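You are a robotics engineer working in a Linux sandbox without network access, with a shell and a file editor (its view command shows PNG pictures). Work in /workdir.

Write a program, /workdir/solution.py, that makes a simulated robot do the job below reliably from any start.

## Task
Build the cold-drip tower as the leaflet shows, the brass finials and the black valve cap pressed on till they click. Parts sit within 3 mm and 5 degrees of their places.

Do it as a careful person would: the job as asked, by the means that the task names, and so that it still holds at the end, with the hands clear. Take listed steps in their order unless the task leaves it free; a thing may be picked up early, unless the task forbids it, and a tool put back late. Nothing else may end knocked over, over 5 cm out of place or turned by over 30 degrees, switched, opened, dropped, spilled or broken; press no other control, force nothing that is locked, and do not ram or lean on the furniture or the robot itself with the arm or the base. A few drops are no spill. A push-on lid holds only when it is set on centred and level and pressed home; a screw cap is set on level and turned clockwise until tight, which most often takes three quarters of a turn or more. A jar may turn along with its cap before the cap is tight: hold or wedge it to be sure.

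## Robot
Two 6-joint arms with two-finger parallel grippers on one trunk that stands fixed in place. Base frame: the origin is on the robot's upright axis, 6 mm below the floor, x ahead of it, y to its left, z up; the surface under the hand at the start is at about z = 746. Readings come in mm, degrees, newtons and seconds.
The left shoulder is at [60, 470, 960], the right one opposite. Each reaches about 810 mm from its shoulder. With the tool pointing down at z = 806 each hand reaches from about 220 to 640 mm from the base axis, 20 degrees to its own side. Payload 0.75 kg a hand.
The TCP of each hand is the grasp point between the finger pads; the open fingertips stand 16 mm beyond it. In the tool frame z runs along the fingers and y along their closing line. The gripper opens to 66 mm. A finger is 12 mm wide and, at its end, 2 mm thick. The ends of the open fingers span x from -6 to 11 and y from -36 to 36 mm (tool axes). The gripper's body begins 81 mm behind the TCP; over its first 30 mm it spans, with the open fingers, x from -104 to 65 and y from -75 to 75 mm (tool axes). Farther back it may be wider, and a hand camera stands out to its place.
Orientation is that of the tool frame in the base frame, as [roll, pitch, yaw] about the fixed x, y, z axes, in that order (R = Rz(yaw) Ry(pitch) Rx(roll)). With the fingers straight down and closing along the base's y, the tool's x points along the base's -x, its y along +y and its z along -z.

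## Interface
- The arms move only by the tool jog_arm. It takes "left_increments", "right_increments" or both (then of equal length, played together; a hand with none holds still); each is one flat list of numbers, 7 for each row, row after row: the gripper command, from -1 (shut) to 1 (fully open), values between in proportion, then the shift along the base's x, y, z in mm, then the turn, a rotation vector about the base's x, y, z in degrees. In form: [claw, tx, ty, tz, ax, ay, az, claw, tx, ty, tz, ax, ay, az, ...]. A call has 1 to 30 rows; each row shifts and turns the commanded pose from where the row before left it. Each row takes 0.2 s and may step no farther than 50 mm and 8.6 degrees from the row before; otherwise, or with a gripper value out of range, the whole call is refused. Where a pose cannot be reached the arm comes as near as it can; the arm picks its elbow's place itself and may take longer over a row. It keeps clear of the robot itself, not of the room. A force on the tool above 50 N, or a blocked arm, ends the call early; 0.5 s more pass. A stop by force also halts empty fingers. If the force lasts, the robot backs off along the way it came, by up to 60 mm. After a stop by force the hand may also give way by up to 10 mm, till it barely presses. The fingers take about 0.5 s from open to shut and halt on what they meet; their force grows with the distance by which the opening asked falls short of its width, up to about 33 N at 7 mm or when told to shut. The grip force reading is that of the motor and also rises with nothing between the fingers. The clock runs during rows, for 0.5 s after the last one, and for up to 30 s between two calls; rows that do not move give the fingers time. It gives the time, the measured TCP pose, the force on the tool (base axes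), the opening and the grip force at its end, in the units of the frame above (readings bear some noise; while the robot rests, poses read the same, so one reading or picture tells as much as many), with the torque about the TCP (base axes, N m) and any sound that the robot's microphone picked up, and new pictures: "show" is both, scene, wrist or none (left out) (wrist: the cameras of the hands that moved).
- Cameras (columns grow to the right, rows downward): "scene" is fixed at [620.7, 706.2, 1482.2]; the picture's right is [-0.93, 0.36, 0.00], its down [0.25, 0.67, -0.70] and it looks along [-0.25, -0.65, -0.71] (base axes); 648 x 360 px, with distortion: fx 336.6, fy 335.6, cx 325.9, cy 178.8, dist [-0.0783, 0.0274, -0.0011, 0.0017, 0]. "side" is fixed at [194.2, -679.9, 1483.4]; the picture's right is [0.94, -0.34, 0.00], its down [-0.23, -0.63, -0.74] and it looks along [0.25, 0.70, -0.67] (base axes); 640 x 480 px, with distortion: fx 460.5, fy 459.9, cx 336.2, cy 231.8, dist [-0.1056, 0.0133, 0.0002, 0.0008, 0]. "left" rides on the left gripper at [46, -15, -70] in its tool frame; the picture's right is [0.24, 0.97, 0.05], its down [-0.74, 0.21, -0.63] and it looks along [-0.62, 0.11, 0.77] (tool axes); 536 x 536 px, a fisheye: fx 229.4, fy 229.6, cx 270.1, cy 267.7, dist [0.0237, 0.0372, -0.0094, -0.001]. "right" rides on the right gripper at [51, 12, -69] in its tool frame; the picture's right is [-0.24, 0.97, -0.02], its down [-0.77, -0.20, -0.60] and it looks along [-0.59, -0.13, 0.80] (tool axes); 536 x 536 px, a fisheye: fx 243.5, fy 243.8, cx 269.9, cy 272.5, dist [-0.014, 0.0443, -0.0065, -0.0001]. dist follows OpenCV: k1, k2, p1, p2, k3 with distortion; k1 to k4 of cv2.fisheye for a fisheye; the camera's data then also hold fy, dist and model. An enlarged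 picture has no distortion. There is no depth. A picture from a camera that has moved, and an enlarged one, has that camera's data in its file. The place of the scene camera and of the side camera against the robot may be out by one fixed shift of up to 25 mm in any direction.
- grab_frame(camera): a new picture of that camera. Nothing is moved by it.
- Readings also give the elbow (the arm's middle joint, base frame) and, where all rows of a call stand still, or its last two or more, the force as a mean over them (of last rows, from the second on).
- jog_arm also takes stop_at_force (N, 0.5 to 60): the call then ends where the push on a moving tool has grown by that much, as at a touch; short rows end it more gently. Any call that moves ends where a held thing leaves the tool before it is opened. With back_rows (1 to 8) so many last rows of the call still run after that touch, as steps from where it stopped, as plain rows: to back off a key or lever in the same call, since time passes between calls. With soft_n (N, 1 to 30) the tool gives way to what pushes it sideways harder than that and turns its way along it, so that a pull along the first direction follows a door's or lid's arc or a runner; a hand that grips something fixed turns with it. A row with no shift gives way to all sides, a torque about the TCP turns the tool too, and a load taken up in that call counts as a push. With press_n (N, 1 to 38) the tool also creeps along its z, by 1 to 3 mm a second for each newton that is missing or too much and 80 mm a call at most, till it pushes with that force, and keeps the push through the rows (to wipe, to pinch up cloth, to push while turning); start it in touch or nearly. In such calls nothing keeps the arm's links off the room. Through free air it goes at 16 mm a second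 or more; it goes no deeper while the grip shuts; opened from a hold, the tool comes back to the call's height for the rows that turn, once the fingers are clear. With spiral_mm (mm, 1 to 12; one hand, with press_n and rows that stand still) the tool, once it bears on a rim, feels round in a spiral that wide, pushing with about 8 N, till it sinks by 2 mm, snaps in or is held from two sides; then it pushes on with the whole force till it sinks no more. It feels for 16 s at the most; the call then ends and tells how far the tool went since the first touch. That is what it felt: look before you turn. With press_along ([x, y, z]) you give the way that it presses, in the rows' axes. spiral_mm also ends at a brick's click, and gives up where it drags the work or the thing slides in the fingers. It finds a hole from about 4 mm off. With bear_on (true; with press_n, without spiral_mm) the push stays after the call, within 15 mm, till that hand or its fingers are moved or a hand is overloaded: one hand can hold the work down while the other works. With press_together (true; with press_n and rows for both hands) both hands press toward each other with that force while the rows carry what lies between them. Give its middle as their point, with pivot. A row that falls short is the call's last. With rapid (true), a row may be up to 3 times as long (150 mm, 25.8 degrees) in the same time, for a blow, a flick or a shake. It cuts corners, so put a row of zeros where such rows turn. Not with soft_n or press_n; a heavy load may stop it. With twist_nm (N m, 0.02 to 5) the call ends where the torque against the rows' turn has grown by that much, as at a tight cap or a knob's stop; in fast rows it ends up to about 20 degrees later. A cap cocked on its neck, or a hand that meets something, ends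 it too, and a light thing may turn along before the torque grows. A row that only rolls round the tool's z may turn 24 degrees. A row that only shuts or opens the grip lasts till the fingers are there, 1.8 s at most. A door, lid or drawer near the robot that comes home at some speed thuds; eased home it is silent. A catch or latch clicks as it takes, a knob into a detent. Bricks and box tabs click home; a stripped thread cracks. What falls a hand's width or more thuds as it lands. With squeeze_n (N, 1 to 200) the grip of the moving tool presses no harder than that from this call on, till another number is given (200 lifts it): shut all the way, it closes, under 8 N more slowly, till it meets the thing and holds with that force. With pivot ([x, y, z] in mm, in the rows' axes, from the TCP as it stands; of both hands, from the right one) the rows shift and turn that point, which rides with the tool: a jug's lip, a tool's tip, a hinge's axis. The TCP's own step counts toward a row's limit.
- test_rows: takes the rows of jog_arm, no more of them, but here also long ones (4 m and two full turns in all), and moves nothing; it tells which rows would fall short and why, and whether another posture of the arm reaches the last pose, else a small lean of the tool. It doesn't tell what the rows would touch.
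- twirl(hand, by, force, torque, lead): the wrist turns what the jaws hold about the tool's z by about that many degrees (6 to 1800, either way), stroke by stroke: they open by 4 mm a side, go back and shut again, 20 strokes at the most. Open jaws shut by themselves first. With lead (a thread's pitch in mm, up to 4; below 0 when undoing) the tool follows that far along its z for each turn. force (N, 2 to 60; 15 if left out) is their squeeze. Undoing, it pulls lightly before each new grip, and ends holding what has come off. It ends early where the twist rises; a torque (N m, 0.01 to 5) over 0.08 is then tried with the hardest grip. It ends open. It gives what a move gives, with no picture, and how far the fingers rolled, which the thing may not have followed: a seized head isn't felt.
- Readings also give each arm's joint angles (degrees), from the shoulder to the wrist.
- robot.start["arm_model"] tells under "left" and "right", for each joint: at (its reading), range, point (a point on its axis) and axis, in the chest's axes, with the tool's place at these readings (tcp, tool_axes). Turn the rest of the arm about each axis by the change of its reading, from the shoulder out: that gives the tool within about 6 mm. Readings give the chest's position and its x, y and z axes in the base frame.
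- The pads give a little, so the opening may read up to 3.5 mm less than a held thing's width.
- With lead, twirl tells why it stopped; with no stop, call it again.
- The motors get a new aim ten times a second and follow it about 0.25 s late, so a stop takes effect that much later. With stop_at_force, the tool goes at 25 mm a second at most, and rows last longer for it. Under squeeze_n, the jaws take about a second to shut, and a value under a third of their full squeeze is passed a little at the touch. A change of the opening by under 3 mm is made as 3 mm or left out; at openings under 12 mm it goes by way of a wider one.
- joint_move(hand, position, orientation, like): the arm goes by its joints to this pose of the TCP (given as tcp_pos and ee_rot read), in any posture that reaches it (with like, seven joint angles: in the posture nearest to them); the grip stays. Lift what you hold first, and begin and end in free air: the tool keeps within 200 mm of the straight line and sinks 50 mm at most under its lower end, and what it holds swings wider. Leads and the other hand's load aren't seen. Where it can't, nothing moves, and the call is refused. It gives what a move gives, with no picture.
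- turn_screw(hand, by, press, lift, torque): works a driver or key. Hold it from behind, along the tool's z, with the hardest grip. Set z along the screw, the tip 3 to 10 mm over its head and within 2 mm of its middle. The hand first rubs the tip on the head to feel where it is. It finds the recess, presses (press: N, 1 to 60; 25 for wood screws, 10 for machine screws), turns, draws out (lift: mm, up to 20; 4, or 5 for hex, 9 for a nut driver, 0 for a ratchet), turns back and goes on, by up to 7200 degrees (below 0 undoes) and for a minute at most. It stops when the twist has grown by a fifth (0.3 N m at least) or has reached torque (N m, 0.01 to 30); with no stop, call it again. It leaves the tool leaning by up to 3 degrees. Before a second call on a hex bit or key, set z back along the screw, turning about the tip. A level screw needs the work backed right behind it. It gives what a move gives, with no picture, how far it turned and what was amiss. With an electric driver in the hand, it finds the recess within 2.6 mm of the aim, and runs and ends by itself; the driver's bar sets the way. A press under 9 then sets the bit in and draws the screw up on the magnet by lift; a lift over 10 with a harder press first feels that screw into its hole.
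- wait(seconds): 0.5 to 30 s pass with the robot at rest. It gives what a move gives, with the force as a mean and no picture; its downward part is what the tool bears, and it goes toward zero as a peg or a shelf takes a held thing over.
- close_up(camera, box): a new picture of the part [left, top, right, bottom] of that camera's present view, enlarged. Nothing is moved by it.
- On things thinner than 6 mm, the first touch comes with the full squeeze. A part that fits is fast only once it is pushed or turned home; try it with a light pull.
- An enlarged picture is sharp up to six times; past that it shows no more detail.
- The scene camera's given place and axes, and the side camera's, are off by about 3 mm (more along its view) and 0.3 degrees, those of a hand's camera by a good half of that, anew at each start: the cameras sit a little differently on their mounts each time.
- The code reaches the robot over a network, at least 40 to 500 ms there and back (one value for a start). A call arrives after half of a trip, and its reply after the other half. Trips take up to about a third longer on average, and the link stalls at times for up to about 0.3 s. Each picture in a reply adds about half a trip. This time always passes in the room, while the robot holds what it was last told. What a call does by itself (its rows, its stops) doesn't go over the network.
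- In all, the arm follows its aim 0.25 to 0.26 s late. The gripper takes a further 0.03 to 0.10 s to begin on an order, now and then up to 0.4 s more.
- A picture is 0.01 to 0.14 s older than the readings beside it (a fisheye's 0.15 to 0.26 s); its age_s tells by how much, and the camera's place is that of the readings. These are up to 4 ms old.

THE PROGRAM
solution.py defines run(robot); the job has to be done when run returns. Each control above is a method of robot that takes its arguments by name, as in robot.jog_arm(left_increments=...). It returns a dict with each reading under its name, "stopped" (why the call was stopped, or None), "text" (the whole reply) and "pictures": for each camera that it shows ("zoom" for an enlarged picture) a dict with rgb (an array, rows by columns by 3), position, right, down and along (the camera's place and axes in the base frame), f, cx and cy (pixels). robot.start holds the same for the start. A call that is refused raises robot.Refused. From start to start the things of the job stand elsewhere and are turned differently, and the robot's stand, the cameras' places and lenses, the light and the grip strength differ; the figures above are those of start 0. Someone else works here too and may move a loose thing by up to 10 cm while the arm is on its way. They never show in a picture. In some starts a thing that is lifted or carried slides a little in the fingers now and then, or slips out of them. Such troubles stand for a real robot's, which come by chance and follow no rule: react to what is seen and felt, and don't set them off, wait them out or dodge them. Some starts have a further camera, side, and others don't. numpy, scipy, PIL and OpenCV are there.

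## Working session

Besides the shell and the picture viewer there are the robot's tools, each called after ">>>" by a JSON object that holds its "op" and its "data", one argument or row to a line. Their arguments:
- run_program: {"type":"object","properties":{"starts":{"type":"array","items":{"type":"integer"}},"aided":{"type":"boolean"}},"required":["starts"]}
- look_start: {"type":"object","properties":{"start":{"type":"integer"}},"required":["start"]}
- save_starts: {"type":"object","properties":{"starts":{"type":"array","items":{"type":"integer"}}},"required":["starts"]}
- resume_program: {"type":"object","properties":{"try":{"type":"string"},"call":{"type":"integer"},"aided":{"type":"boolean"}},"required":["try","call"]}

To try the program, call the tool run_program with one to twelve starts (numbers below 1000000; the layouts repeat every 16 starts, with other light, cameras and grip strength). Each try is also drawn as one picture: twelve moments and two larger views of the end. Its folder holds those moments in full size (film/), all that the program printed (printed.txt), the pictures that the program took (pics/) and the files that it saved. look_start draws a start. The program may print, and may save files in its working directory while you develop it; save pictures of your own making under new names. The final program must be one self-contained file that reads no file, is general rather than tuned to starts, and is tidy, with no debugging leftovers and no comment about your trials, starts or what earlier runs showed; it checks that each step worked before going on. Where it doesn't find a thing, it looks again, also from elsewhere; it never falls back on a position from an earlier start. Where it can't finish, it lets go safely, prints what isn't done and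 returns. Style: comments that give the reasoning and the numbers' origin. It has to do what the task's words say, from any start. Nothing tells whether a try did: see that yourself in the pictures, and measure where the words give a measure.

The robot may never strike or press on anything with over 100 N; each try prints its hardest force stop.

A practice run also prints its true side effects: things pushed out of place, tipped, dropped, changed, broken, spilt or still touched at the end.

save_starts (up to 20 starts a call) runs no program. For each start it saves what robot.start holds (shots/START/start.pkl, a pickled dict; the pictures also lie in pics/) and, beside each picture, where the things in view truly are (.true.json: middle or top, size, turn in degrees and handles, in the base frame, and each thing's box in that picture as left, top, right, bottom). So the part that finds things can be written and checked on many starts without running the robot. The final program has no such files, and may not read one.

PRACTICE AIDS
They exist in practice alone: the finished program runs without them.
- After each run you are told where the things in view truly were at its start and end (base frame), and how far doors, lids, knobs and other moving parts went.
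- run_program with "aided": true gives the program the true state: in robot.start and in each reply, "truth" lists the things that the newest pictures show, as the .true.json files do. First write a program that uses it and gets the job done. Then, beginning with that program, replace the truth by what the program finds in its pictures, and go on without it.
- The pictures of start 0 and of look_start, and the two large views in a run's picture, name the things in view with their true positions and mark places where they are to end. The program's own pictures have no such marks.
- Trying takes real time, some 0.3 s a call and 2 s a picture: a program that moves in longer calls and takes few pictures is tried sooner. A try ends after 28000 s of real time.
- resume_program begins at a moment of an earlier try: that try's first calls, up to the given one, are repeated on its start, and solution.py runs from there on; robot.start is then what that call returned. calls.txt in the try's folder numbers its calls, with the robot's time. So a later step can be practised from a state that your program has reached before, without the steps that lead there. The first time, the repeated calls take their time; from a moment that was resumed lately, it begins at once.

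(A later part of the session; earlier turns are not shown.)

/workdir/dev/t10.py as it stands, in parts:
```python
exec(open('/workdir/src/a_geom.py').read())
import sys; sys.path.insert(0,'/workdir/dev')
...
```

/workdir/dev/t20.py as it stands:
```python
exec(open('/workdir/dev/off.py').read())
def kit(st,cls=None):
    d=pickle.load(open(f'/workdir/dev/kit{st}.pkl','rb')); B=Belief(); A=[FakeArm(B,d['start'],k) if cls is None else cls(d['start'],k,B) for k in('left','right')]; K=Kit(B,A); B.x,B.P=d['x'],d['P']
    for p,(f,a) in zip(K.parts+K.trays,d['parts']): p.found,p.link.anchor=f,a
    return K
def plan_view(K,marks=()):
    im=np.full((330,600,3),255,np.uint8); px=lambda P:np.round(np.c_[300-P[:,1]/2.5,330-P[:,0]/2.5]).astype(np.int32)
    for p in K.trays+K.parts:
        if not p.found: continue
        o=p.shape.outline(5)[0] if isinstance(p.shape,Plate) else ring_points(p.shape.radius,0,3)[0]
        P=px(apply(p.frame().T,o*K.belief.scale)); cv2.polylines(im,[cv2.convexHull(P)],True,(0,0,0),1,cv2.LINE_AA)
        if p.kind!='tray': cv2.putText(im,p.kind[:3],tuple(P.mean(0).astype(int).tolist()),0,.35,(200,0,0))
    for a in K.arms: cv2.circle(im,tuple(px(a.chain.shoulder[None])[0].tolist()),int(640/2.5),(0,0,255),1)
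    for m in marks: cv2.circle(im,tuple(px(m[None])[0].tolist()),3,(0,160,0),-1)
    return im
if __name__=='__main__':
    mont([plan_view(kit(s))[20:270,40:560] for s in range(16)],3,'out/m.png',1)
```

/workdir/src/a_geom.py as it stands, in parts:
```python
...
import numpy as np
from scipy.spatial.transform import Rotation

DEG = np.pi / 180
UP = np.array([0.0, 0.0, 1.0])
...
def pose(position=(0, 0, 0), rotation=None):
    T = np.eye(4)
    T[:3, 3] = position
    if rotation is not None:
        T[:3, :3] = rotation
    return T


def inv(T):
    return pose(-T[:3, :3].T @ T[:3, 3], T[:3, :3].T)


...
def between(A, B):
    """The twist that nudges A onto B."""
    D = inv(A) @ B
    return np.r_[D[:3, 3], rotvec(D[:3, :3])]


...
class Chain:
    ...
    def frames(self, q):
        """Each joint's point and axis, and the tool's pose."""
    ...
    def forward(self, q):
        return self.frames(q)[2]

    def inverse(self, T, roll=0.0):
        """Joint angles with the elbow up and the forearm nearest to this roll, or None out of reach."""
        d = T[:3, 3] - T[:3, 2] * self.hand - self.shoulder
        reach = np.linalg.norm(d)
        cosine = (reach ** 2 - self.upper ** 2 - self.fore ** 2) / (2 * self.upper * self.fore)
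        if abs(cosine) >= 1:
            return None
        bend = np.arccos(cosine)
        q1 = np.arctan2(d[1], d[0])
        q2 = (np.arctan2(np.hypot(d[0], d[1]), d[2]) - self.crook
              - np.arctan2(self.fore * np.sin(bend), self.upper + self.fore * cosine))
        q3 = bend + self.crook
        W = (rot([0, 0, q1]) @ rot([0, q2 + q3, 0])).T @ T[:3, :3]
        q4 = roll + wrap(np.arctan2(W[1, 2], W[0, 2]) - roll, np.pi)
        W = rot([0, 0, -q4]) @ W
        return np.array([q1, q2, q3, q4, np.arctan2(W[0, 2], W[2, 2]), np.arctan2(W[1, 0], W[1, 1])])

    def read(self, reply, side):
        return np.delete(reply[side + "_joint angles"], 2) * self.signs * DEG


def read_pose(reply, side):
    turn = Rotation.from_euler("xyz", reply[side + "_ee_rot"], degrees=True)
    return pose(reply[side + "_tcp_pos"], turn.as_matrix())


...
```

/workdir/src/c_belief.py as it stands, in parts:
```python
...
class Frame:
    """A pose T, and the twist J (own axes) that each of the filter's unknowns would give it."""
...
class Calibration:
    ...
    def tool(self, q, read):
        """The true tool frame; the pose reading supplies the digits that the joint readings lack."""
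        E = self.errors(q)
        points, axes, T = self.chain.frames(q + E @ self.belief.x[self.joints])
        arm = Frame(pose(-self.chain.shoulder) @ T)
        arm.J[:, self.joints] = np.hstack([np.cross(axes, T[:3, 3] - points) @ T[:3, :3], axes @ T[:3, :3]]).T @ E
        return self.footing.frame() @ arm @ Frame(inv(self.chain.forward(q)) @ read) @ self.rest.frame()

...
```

View /workdir/out/m.png

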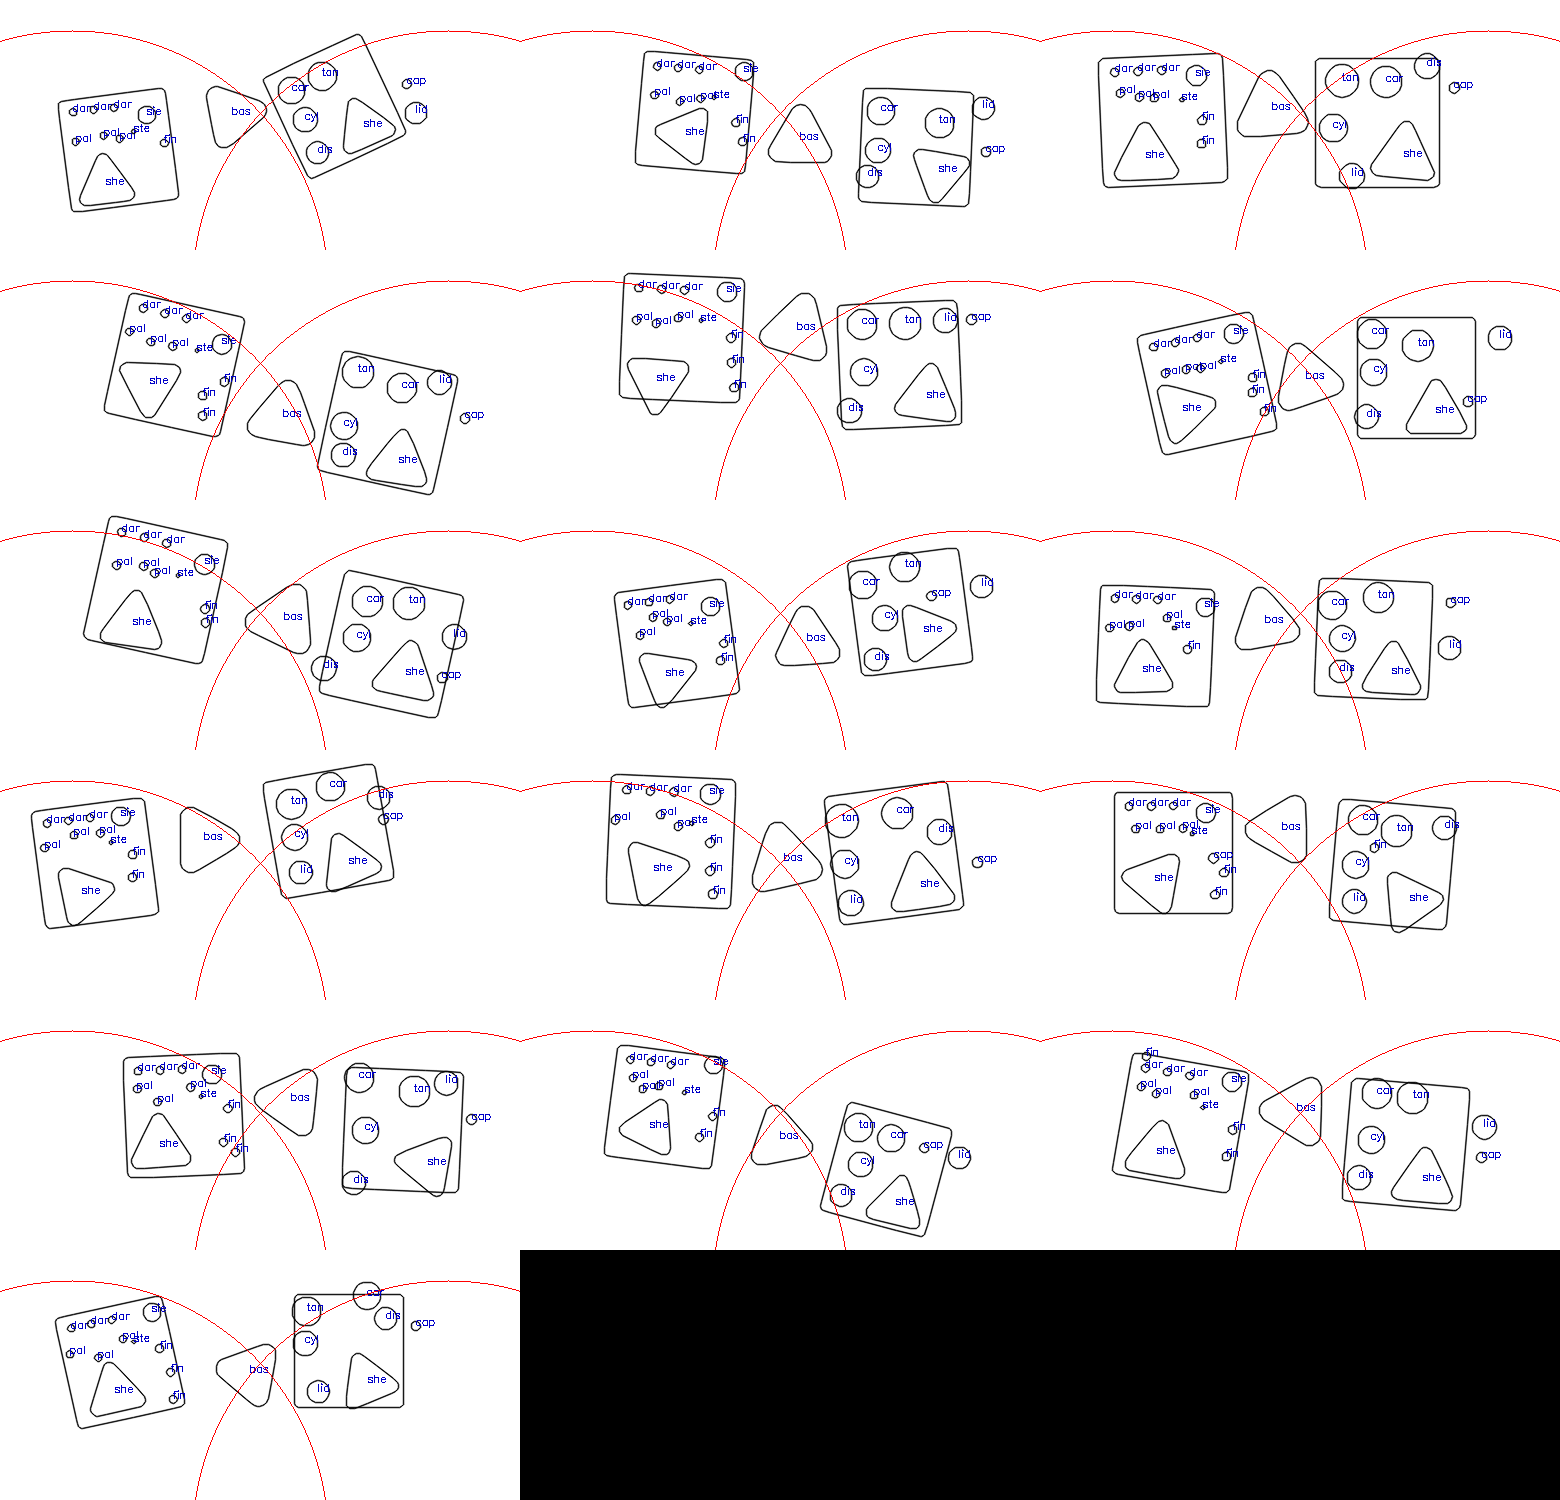

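```bash
cd /workdir
python3 - <<'EOF'
import re
p='/workdir/src/a_geom.py'; s=open(p).read()
s=s.replace('''    def inverse(self, T, roll=0.0):
        """Joint angles with''','''    def jacobian(self, q):
        """The tool's twist (its own axes) for each joint's turn."""
        points, axes, T = self.frames(q)
        return np.hstack([np.cross(axes, T[:3, 3] - points) @ T[:3, :3], axes @ T[:3, :3]]).T

    def inverse(self, T, roll=0.0):
        """Joint angles with''')
s=s.replace('''        return np.delete(reply[side + "_joint angles"], 2) * self.signs * DEG
''','''        """The joint readings, whose tenths of a degree are a millimetre at the tool, refined by the pose's."""
        q = np.delete(reply[side + "_joint angles"], 2) * self.signs * DEG
        units = np.r_[np.full(3, DEG), np.ones(3)]
        J, miss = units[:, None] * self.jacobian(q), units * between(self.forward(q), read_pose(reply, side))
        return q + np.linalg.solve(J.T @ J + np.eye(6), J.T @ miss)
''')
s=s.replace("from scipy.spatial.transform import Rotation","from scipy.spatial import cKDTree\nfrom scipy.spatial.transform import Rotation")
s=s.replace('''def inv(T):''','''def raised(T, height):
    return pose(UP * height) @ T


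def inv(T):''')
open(p,'w').write(s)
p='/workdir/src/c_belief.py'; s=open(p).read()
s=s.replace('''        points, axes, T = self.chain.frames(q + E @ self.belief.x[self.joints])
        arm = Frame(pose(-self.chain.shoulder) @ T)
        arm.J[:, self.joints] = np.hstack([np.cross(axes, T[:3, 3] - points) @ T[:3, :3], axes @ T[:3, :3]]).T @ E
''','''        true = q + E @ self.belief.x[self.joints]
        arm = Frame(pose(-self.chain.shoulder) @ self.chain.forward(true))
        arm.J[:, self.joints] = self.chain.jacobian(true) @ E
''')
open(p,'w').write(s)
EOF
cat dev/x_press.py; cat runs/009*/printed.txt | head -70 | cut -c1-220; cat dev/t18.py
```

```text
def run(robot):
    A={k:Arm0(robot,k) for k in('left','right')}
    A['right'].park(); a=A['left']
    def sync(T):
        a.r=robot.joint_move(hand='left',position=T[:3,3].tolist(),orientation=Rotation.from_matrix(T[:3,:3]).as_euler('xyz',degrees=True).tolist()); a.cmd=T.copy()
    def q_(): return a.ch.inverse(read_pose(a.r,'left'))
    def err(): return (q_()-a.ch.inverse(a.cmd))/DEG
    base=np.array([t for t in robot.start['truth'] if 'base' in t['name']][0]['centre']); az=np.arctan2(base[1]-470,base[0]-60)
    Rz=rot([0,0,-az]); R=tool_rotation(az,35*DEG)
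    def txt(r): print([l for l in r['text'].split('\n') if not l.startswith(('left_','right_','chest'))], r['stopped'])
    def rep(tag):
        r=a.r=robot.wait(seconds=0.6); f=r['left_mean force']
        print(tag,'cmd',a.cmd[:3,3],'d',Rz@(r['left_tcp_pos']-a.cmd[:3,3]),'F',Rz@f,'err',err())
    sync(pose([*base[:2],930],R)); a.grip=-1; a.line(pose([*base[:2],820],R)); rep('start')
    for i in range(14):
        a.line(pose(-UP*10)@a.cmd,step=3); rep('down')
        if a.r['left_mean force'][2]>30 or a.r['stopped']: break
    a.line(pose([*base[:2],830],R)); rep('up')
    r=a.line(pose(-UP*100)@a.cmd,step=4,stop_at_force=6); txt(r); rep('stop')
    a.line(pose(UP*50)@a.cmd); rep('up')
    sync(pose([*base[:2],850],R)); rep('sync')
    a.line(pose([*base[:2],800],R)); rep('low')
    r=a.send([a.cmd]*15,press_n=10,press_along=[0,0,-1]); txt(r); print(r['left_tcp_pos'],r['left_ft_force']); rep('press10')
    r=a.send([a.cmd]*25,press_n=30,press_along=[0,0,-1]); txt(r); print(r['left_tcp_pos'],r['left_ft_force']); rep('press30')
    r=a.send([a.cmd]*5,press_n=10,press_along=[0,0,-1],spiral_mm=3); txt(r); print(r['left_tcp_pos'],r['left_ft_force']); rep('spiral')
    print([t for t in robot.grab_frame(camera='scene')['truth'] if 'base' in t['name']])
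    a.line(pose([0,110,-3])@a.cmd,step=5); rep('drag')
    a.line(pose(UP*80)@a.cmd); rep('up')
    print([t for t in robot.grab_frame(camera='scene')['truth'] if 'base' in t['name']])
start cmd [481.  73. 820.] d [-2.5 -0.7 -3.9] F [ 0.6  -0.63  1.39] err [ 0.02  0.2   0.27 -0.84  0.14  0.89]
down cmd [481.  73. 810.] d [-2.57 -0.63 -4.5 ] F [0.4  0.04 1.53] err [ 0.03  0.29  0.19 -0.92  0.22  0.97]
down cmd [481.  73. 800.] d [-2.57 -0.91 -5.1 ] F [-0.01 -0.01  1.46] err [-0.01  0.39  0.09 -0.91  0.32  0.94]
down cmd [481.  73. 790.] d [-2.29 -0.78 -4.2 ] F [0.4  0.02 1.62] err [ 0.01  0.31  0.07 -1.03  0.32  1.07]
down cmd [481.  73. 780.] d [ 0.55 -0.58  3.9 ] F [-4.28  0.1  10.77] err [-0.02 -0.48  0.2  -0.57 -0.12  0.44]
down cmd [481.  73. 770.] d [ 5.43 -0.51 13.9 ] F [-6.88  0.3  17.88] err [-0.01 -1.25 -0.13 -0.64 -0.22  0.53]
down cmd [481.  73. 760.] d [ 9.9  -0.29 23.6 ] F [-8.72  0.11 23.4 ] err [ 0.   -2.05 -0.37 -0.52 -0.28  0.49]
down cmd [481.  73. 750.] d [15.06 -0.23 33.4 ] F [-10.34   0.37  27.94] err [ 0.01 -2.77 -0.7  -0.62 -0.42  0.6 ]
down cmd [481.  73. 740.] d [20.01 -0.23 43.5 ] F [-10.92   0.73  32.44] err [-0.02 -3.58 -0.93 -0.08 -0.59 -0.02]
up cmd [481.  73. 830.] d [ -6.66  -0.37 -22.1 ] F [ 3.66  0.13 -2.84] err [-0.05  2.01  0.37  0.12 -0.18 -0.17]
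STOPPED stopped in row 14 (left hand): the force on the tool changed by as much as was asked; the commanded pose now lies on the row's line, as far along as the tool got
['time: 46.0', "left joints allow a turn about the tool's z of: [170.0, -180.0]", "stopped in row 14 (left hand): the force on the tool changed by as much as was asked; the commanded pose now lies on the row's line, as f
stop cmd [481.  73. 730.] d [-0.58 -0.41 54.2 ] F [ 1.56 -0.46  2.14] err [-0.01 -7.38  1.52 -0.37  5.86  0.33]
up cmd [481.  73. 780.] d [-4.69 -0.71 40.7 ] F [ 0.24 -0.08 -2.63] err [-0.05 -5.32 -0.22 -0.18  7.24  0.12]
sync cmd [481.  73. 850.] d [ -7.79  -0.2  -24.4 ] F [ 2.14  0.33 -2.7 ] err [ 0.02  2.09  0.52 -0.29  0.09  0.43]
low cmd [481.  73. 800.] d [-2.06 -0.43 -4.3 ] F [0.95 0.19 1.42] err [-0.03  0.37 -0.06 -0.1   0.5   0.13]
['time: 58.5', "left joints allow a turn about the tool's z of: [180.0, -170.0]"] None
[482.1, 71.5, 784.0] [-2.9, 2.1, 11.1]
press10 cmd [481.  73. 800.] d [  1.83  -0.34 -16.  ] F [-3.3  -0.24 10.99] err [-0.05  2.18 -0.17  0.18 -2.51 -0.23]
['time: 65.6', "left joints allow a turn about the tool's z of: [180.0, -180.0]"] None
[496.0, 59.0, 783.4] [-8.0, 8.5, 33.8]
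press30 cmd [481.  73. 800.] d [ 20.52   0.11 -16.6 ] F [-12.48   0.32  34.08] err [ 0.    4.35 -1.93  0.12 -7.72  0.1 ]
['time: 69.0', "left joints allow a turn about the tool's z of: [180.0, -180.0]", 'the left tool went since the first touch: [-6.1, 6.7, 0.2]'] None
[489.0, 64.9, 783.8] [-5.0, 3.5, 16.4]
spiral cmd [481.  73. 800.] d [ 11.38  -0.4  -16.2 ] F [-6.54 -0.69 16.91] err [-0.03  3.39 -1.95 -0.15 -3.24  0.19]
[{'name': 'drip tower base', 'centre': [475.0, 85.0, 757.0], 'size': [154.0, 140.0, 22.0], 'yaw': 62.0, 'tilt': 0, 'foot_top_z': [746.0, 768.0]}]
drag cmd [481. 183. 797.] d [ 21.42 -19.8  -12.2 ] F [ 7.27 -4.58 13.8 ] err [ -2.6    3.89  -2.96 -21.37  -1.87  21.57]
up cmd [481. 183. 877.] d [ -3.37  -1.67 -48.8 ] F [ 0.53  0.22 -2.75] err [-0.12  5.91  0.75 -5.06 -3.91  5.38]
[{'name': 'drip tower base', 'centre': [466.0, 143.0, 757.0], 'size': [154.0, 140.0, 22.0], 'yaw': 50.0, 'tilt': 0, 'foot_top_z': [746.0, 768.0]}]
real 79 s, in calls 79 s, cpu 0
start cmd [467.  -9. 820.] d [-4.02  0.53 -5.5 ] F [1.2  0.2  1.73] err [ 0.06  0.1   0.67 -0.09  0.03 -0.15]
down cmd [467.  -9. 810.] d [-4.99  0.3  -8.2 ] F [-2.45 -0.11  1.42] err [ 0.04  0.39  0.49 -0.07  0.43 -0.19]
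down cmd [467.  -9. 800.] d [ -5.92   0.44 -10.6 ] F [-4.61  0.1   1.55] err [ 0.05  0.63  0.36 -0.1   0.7  -0.16]
down cmd [467.  -9. 790.] d [-3.43  0.29 -1.9 ] F [-9.63 -0.34 10.1 ] err [ 0.03 -0.16  0.4  -0.07  0.56 -0.2 ]
down cmd [467.  -9. 780.] d [0.74 0.56 7.9 ] F [-10.8    0.15  15.8 ] err [ 0.03 -0.92  0.31  0.19  0.11 -0.27]
down cmd [467.  -9. 770.] d [ 4.64  0.52 17.7 ] F [-14.2    0.55  21.61] err [ 0.05 -1.66  0.05 -0.    0.1   0.  ]
down cmd [467.  -9. 760.] d [ 8.32  0.68 27.7 ] F [-18.23   0.53  26.83] err [ 0.03 -2.48 -0.07  0.35  0.05 -0.34]
down cmd [467.  -9. 750.] d [13.01  0.49 37.8 ] F [-19.63   0.72  31.12] err [ 0.   -3.19 -0.31  0.41 -0.19 -0.43]
up cmd [467.  -9. 830.] d [ -8.5   -0.12 -24.4 ] F [ 5.82  0.41 -2.71] err [-0.04  1.73  0.98  0.23 -0.41 -0.37]
STOPPED stopped in row 12 (left hand): the force on the tool changed by as much as was asked; the commanded pose now lies on the row's line, as far along as the tool got
['time: 39.5', "left joints allow a turn about the tool's z of: [170.0, -170.0]", "stopped in row 12 (left hand): the force on the tool changed by as much as was asked; the commanded pose now lies on the row's line, as f
stop cmd [467.  -9. 730.] d [-4.5  -0.51 58.4 ] F [ 2.26 -0.38  0.48] err [-0.07 -7.67  1.9   0.16  6.97 -0.24]
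up cmd [467.  -9. 780.] d [-8.2  -0.38 42.4 ] F [-0.02  0.01 -2.71] err [-0.09 -5.1  -0.56  0.35  8.76 -0.42]
sync cmd [467.  -9. 850.] d [ -7.62  -0.48 -27.2 ] F [ 3.75 -0.04 -2.06] err [-0.1   2.22  0.36  0.36  0.32 -0.44]
low cmd [467.  -9. 800.] d [-2.87 -0.45 -5.3 ] F [1.16 0.05 1.58] err [-0.06  0.28  0.31  0.15  0.11 -0.23]
['time: 51.7', "left joints allow a turn about the tool's z of: [170.0, -170.0]"] None
[466.1, -8.8, 787.8] [-4.7, 4.7, 11.0]
press10 cmd [467.  -9. 800.] d [ -0.74  -0.56 -12.2 ] F [-6.33  0.5  11.42] err [-0.07  1.24  0.24  0.18 -1.48 -0.27]
['time: 58.7', "left joints allow a turn about the tool's z of: [170.0, -170.0]"] None
[476.4, -20.5, 787.4] [-13.1, 17.6, 33.8]
press30 cmd [467.  -9. 800.] d [ 14.85  -0.28 -12.6 ] F [-21.26   0.4   33.1 ] err [-0.04  3.01 -1.35  0.19 -5.77 -0.25]
['time: 67.2', "left joints allow a turn about the tool's z of: [170.0, -170.0]", 'the left tool went since the first touch: [-5.6, 6.9, 0.2]'] None
[470.0, -13.8, 788.4] [4.1, -5.4, 8.3]
spiral cmd [467.  -9. 800.] d [  5.6   -0.82 -11.6 ] F [ 5.83 -1.02  8.11] err [-0.04  1.97 -0.82 -0.31 -2.34  0.3 ]
[{'name': 'drip tower base', 'centre': [479.0, -25.0, 762.0], 'size': [169.0, 153.0, 24.0], 'yaw': -77.0, 'tilt': 0, 'foot_top_z': [750.0, 774.0]}]
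drag cmd [467. 101. 797.] d [ 12.99 -29.8   -6.7 ] F [ 7.92 -6.37  8.76] err [-3.24  2.01 -1.41 -5.77 -2.03  5.41]
up cmd [467. 101. 877.] d [ -8.88   3.61 -42.3 ] F [-0.24  0.37 -3.05] err [ 0.65  4.04  1.5  -2.7  -2.57  3.2 ]
[{'name': 'drip tower base', 'centre': [473.0, 39.0, 762.0], 'size': [169.0, 153.0, 24.0], 'yaw': -76.0, 'tilt': 0, 'foot_top_z': [750.0, 774.0]}]
real 112 s, in calls 112 s, cpu 0
exec(open('/workdir/dev/off.py').read())
def moves(run):
    L=load(run)
    for side in('left','right'):
        a=FakeArm(Belief(),L[0][2],side); ch=a.chain; cmd=None; h=np.zeros(6)
        for n,k,r in L:
            if n=='joint_move' and k['hand']==side: cmd=pose(k['position'],Rotation.from_euler('xyz',k['orientation'],degrees=True).as_matrix()); c=ch.inverse(cmd); h[:]=0
            if n=='jog_arm' and cmd is not None and side+'_increments' in k:
                if r['stopped'] or r[side+'_ft_force'][2]>7: break
                for row in np.reshape(k[side+'_increments'],(-1,7)):
                    cmd=pose(cmd[:3,3]+row[1:4],rot(row[4:]*DEG)@cmd[:3,:3]); c2=ch.inverse(cmd,c[3])
                    if c2 is None: break
                    h=np.clip(h+(c2-c)/(1.2*DEG),-1,1); c=c2
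                if c2 is None: break
                q=ch.read(r,side); yield side,(q-c)/DEG,h.copy(),a.calibration.errors(q)[:,6:].sum(1),q
D=[(st,*m) for st in range(16) for m in moves(f'010_start{st}')]+[(0,*m) for m in moves('009_start0')]
S=np.array([d[0]*2+(d[1]=='right') for d in D]); E,H,G,Q=[np.array([d[i] for d in D]) for i in (2,3,4,5)]
for j in range(6):
    m=np.abs(H[:,j])==1; A=np.column_stack([1+0*G[:,j],G[:,j],H[:,j],H[:,j]*np.abs(G[:,j])])[m]; x=np.linalg.lstsq(A,E[m,j],rcond=1e-6)[0]; r=E[m,j]-A@x
    print(j,m.sum(),x,'res %.2f'%r.std(),'g',G[:,j].min().round(1),G[:,j].max().round(1),'per-arm friction dev sd %.2f'%np.nanstd([np.mean((r*H[m,j])[S[m]==s]) for s in range(32)]))
for st in range(0,32,2): print(st//2,E[S==st,1][:6],E[S==st+1,1],E[S==st,2][:6])
print(H[S==0,1],G[S==0,1],H[S==0,2])
```

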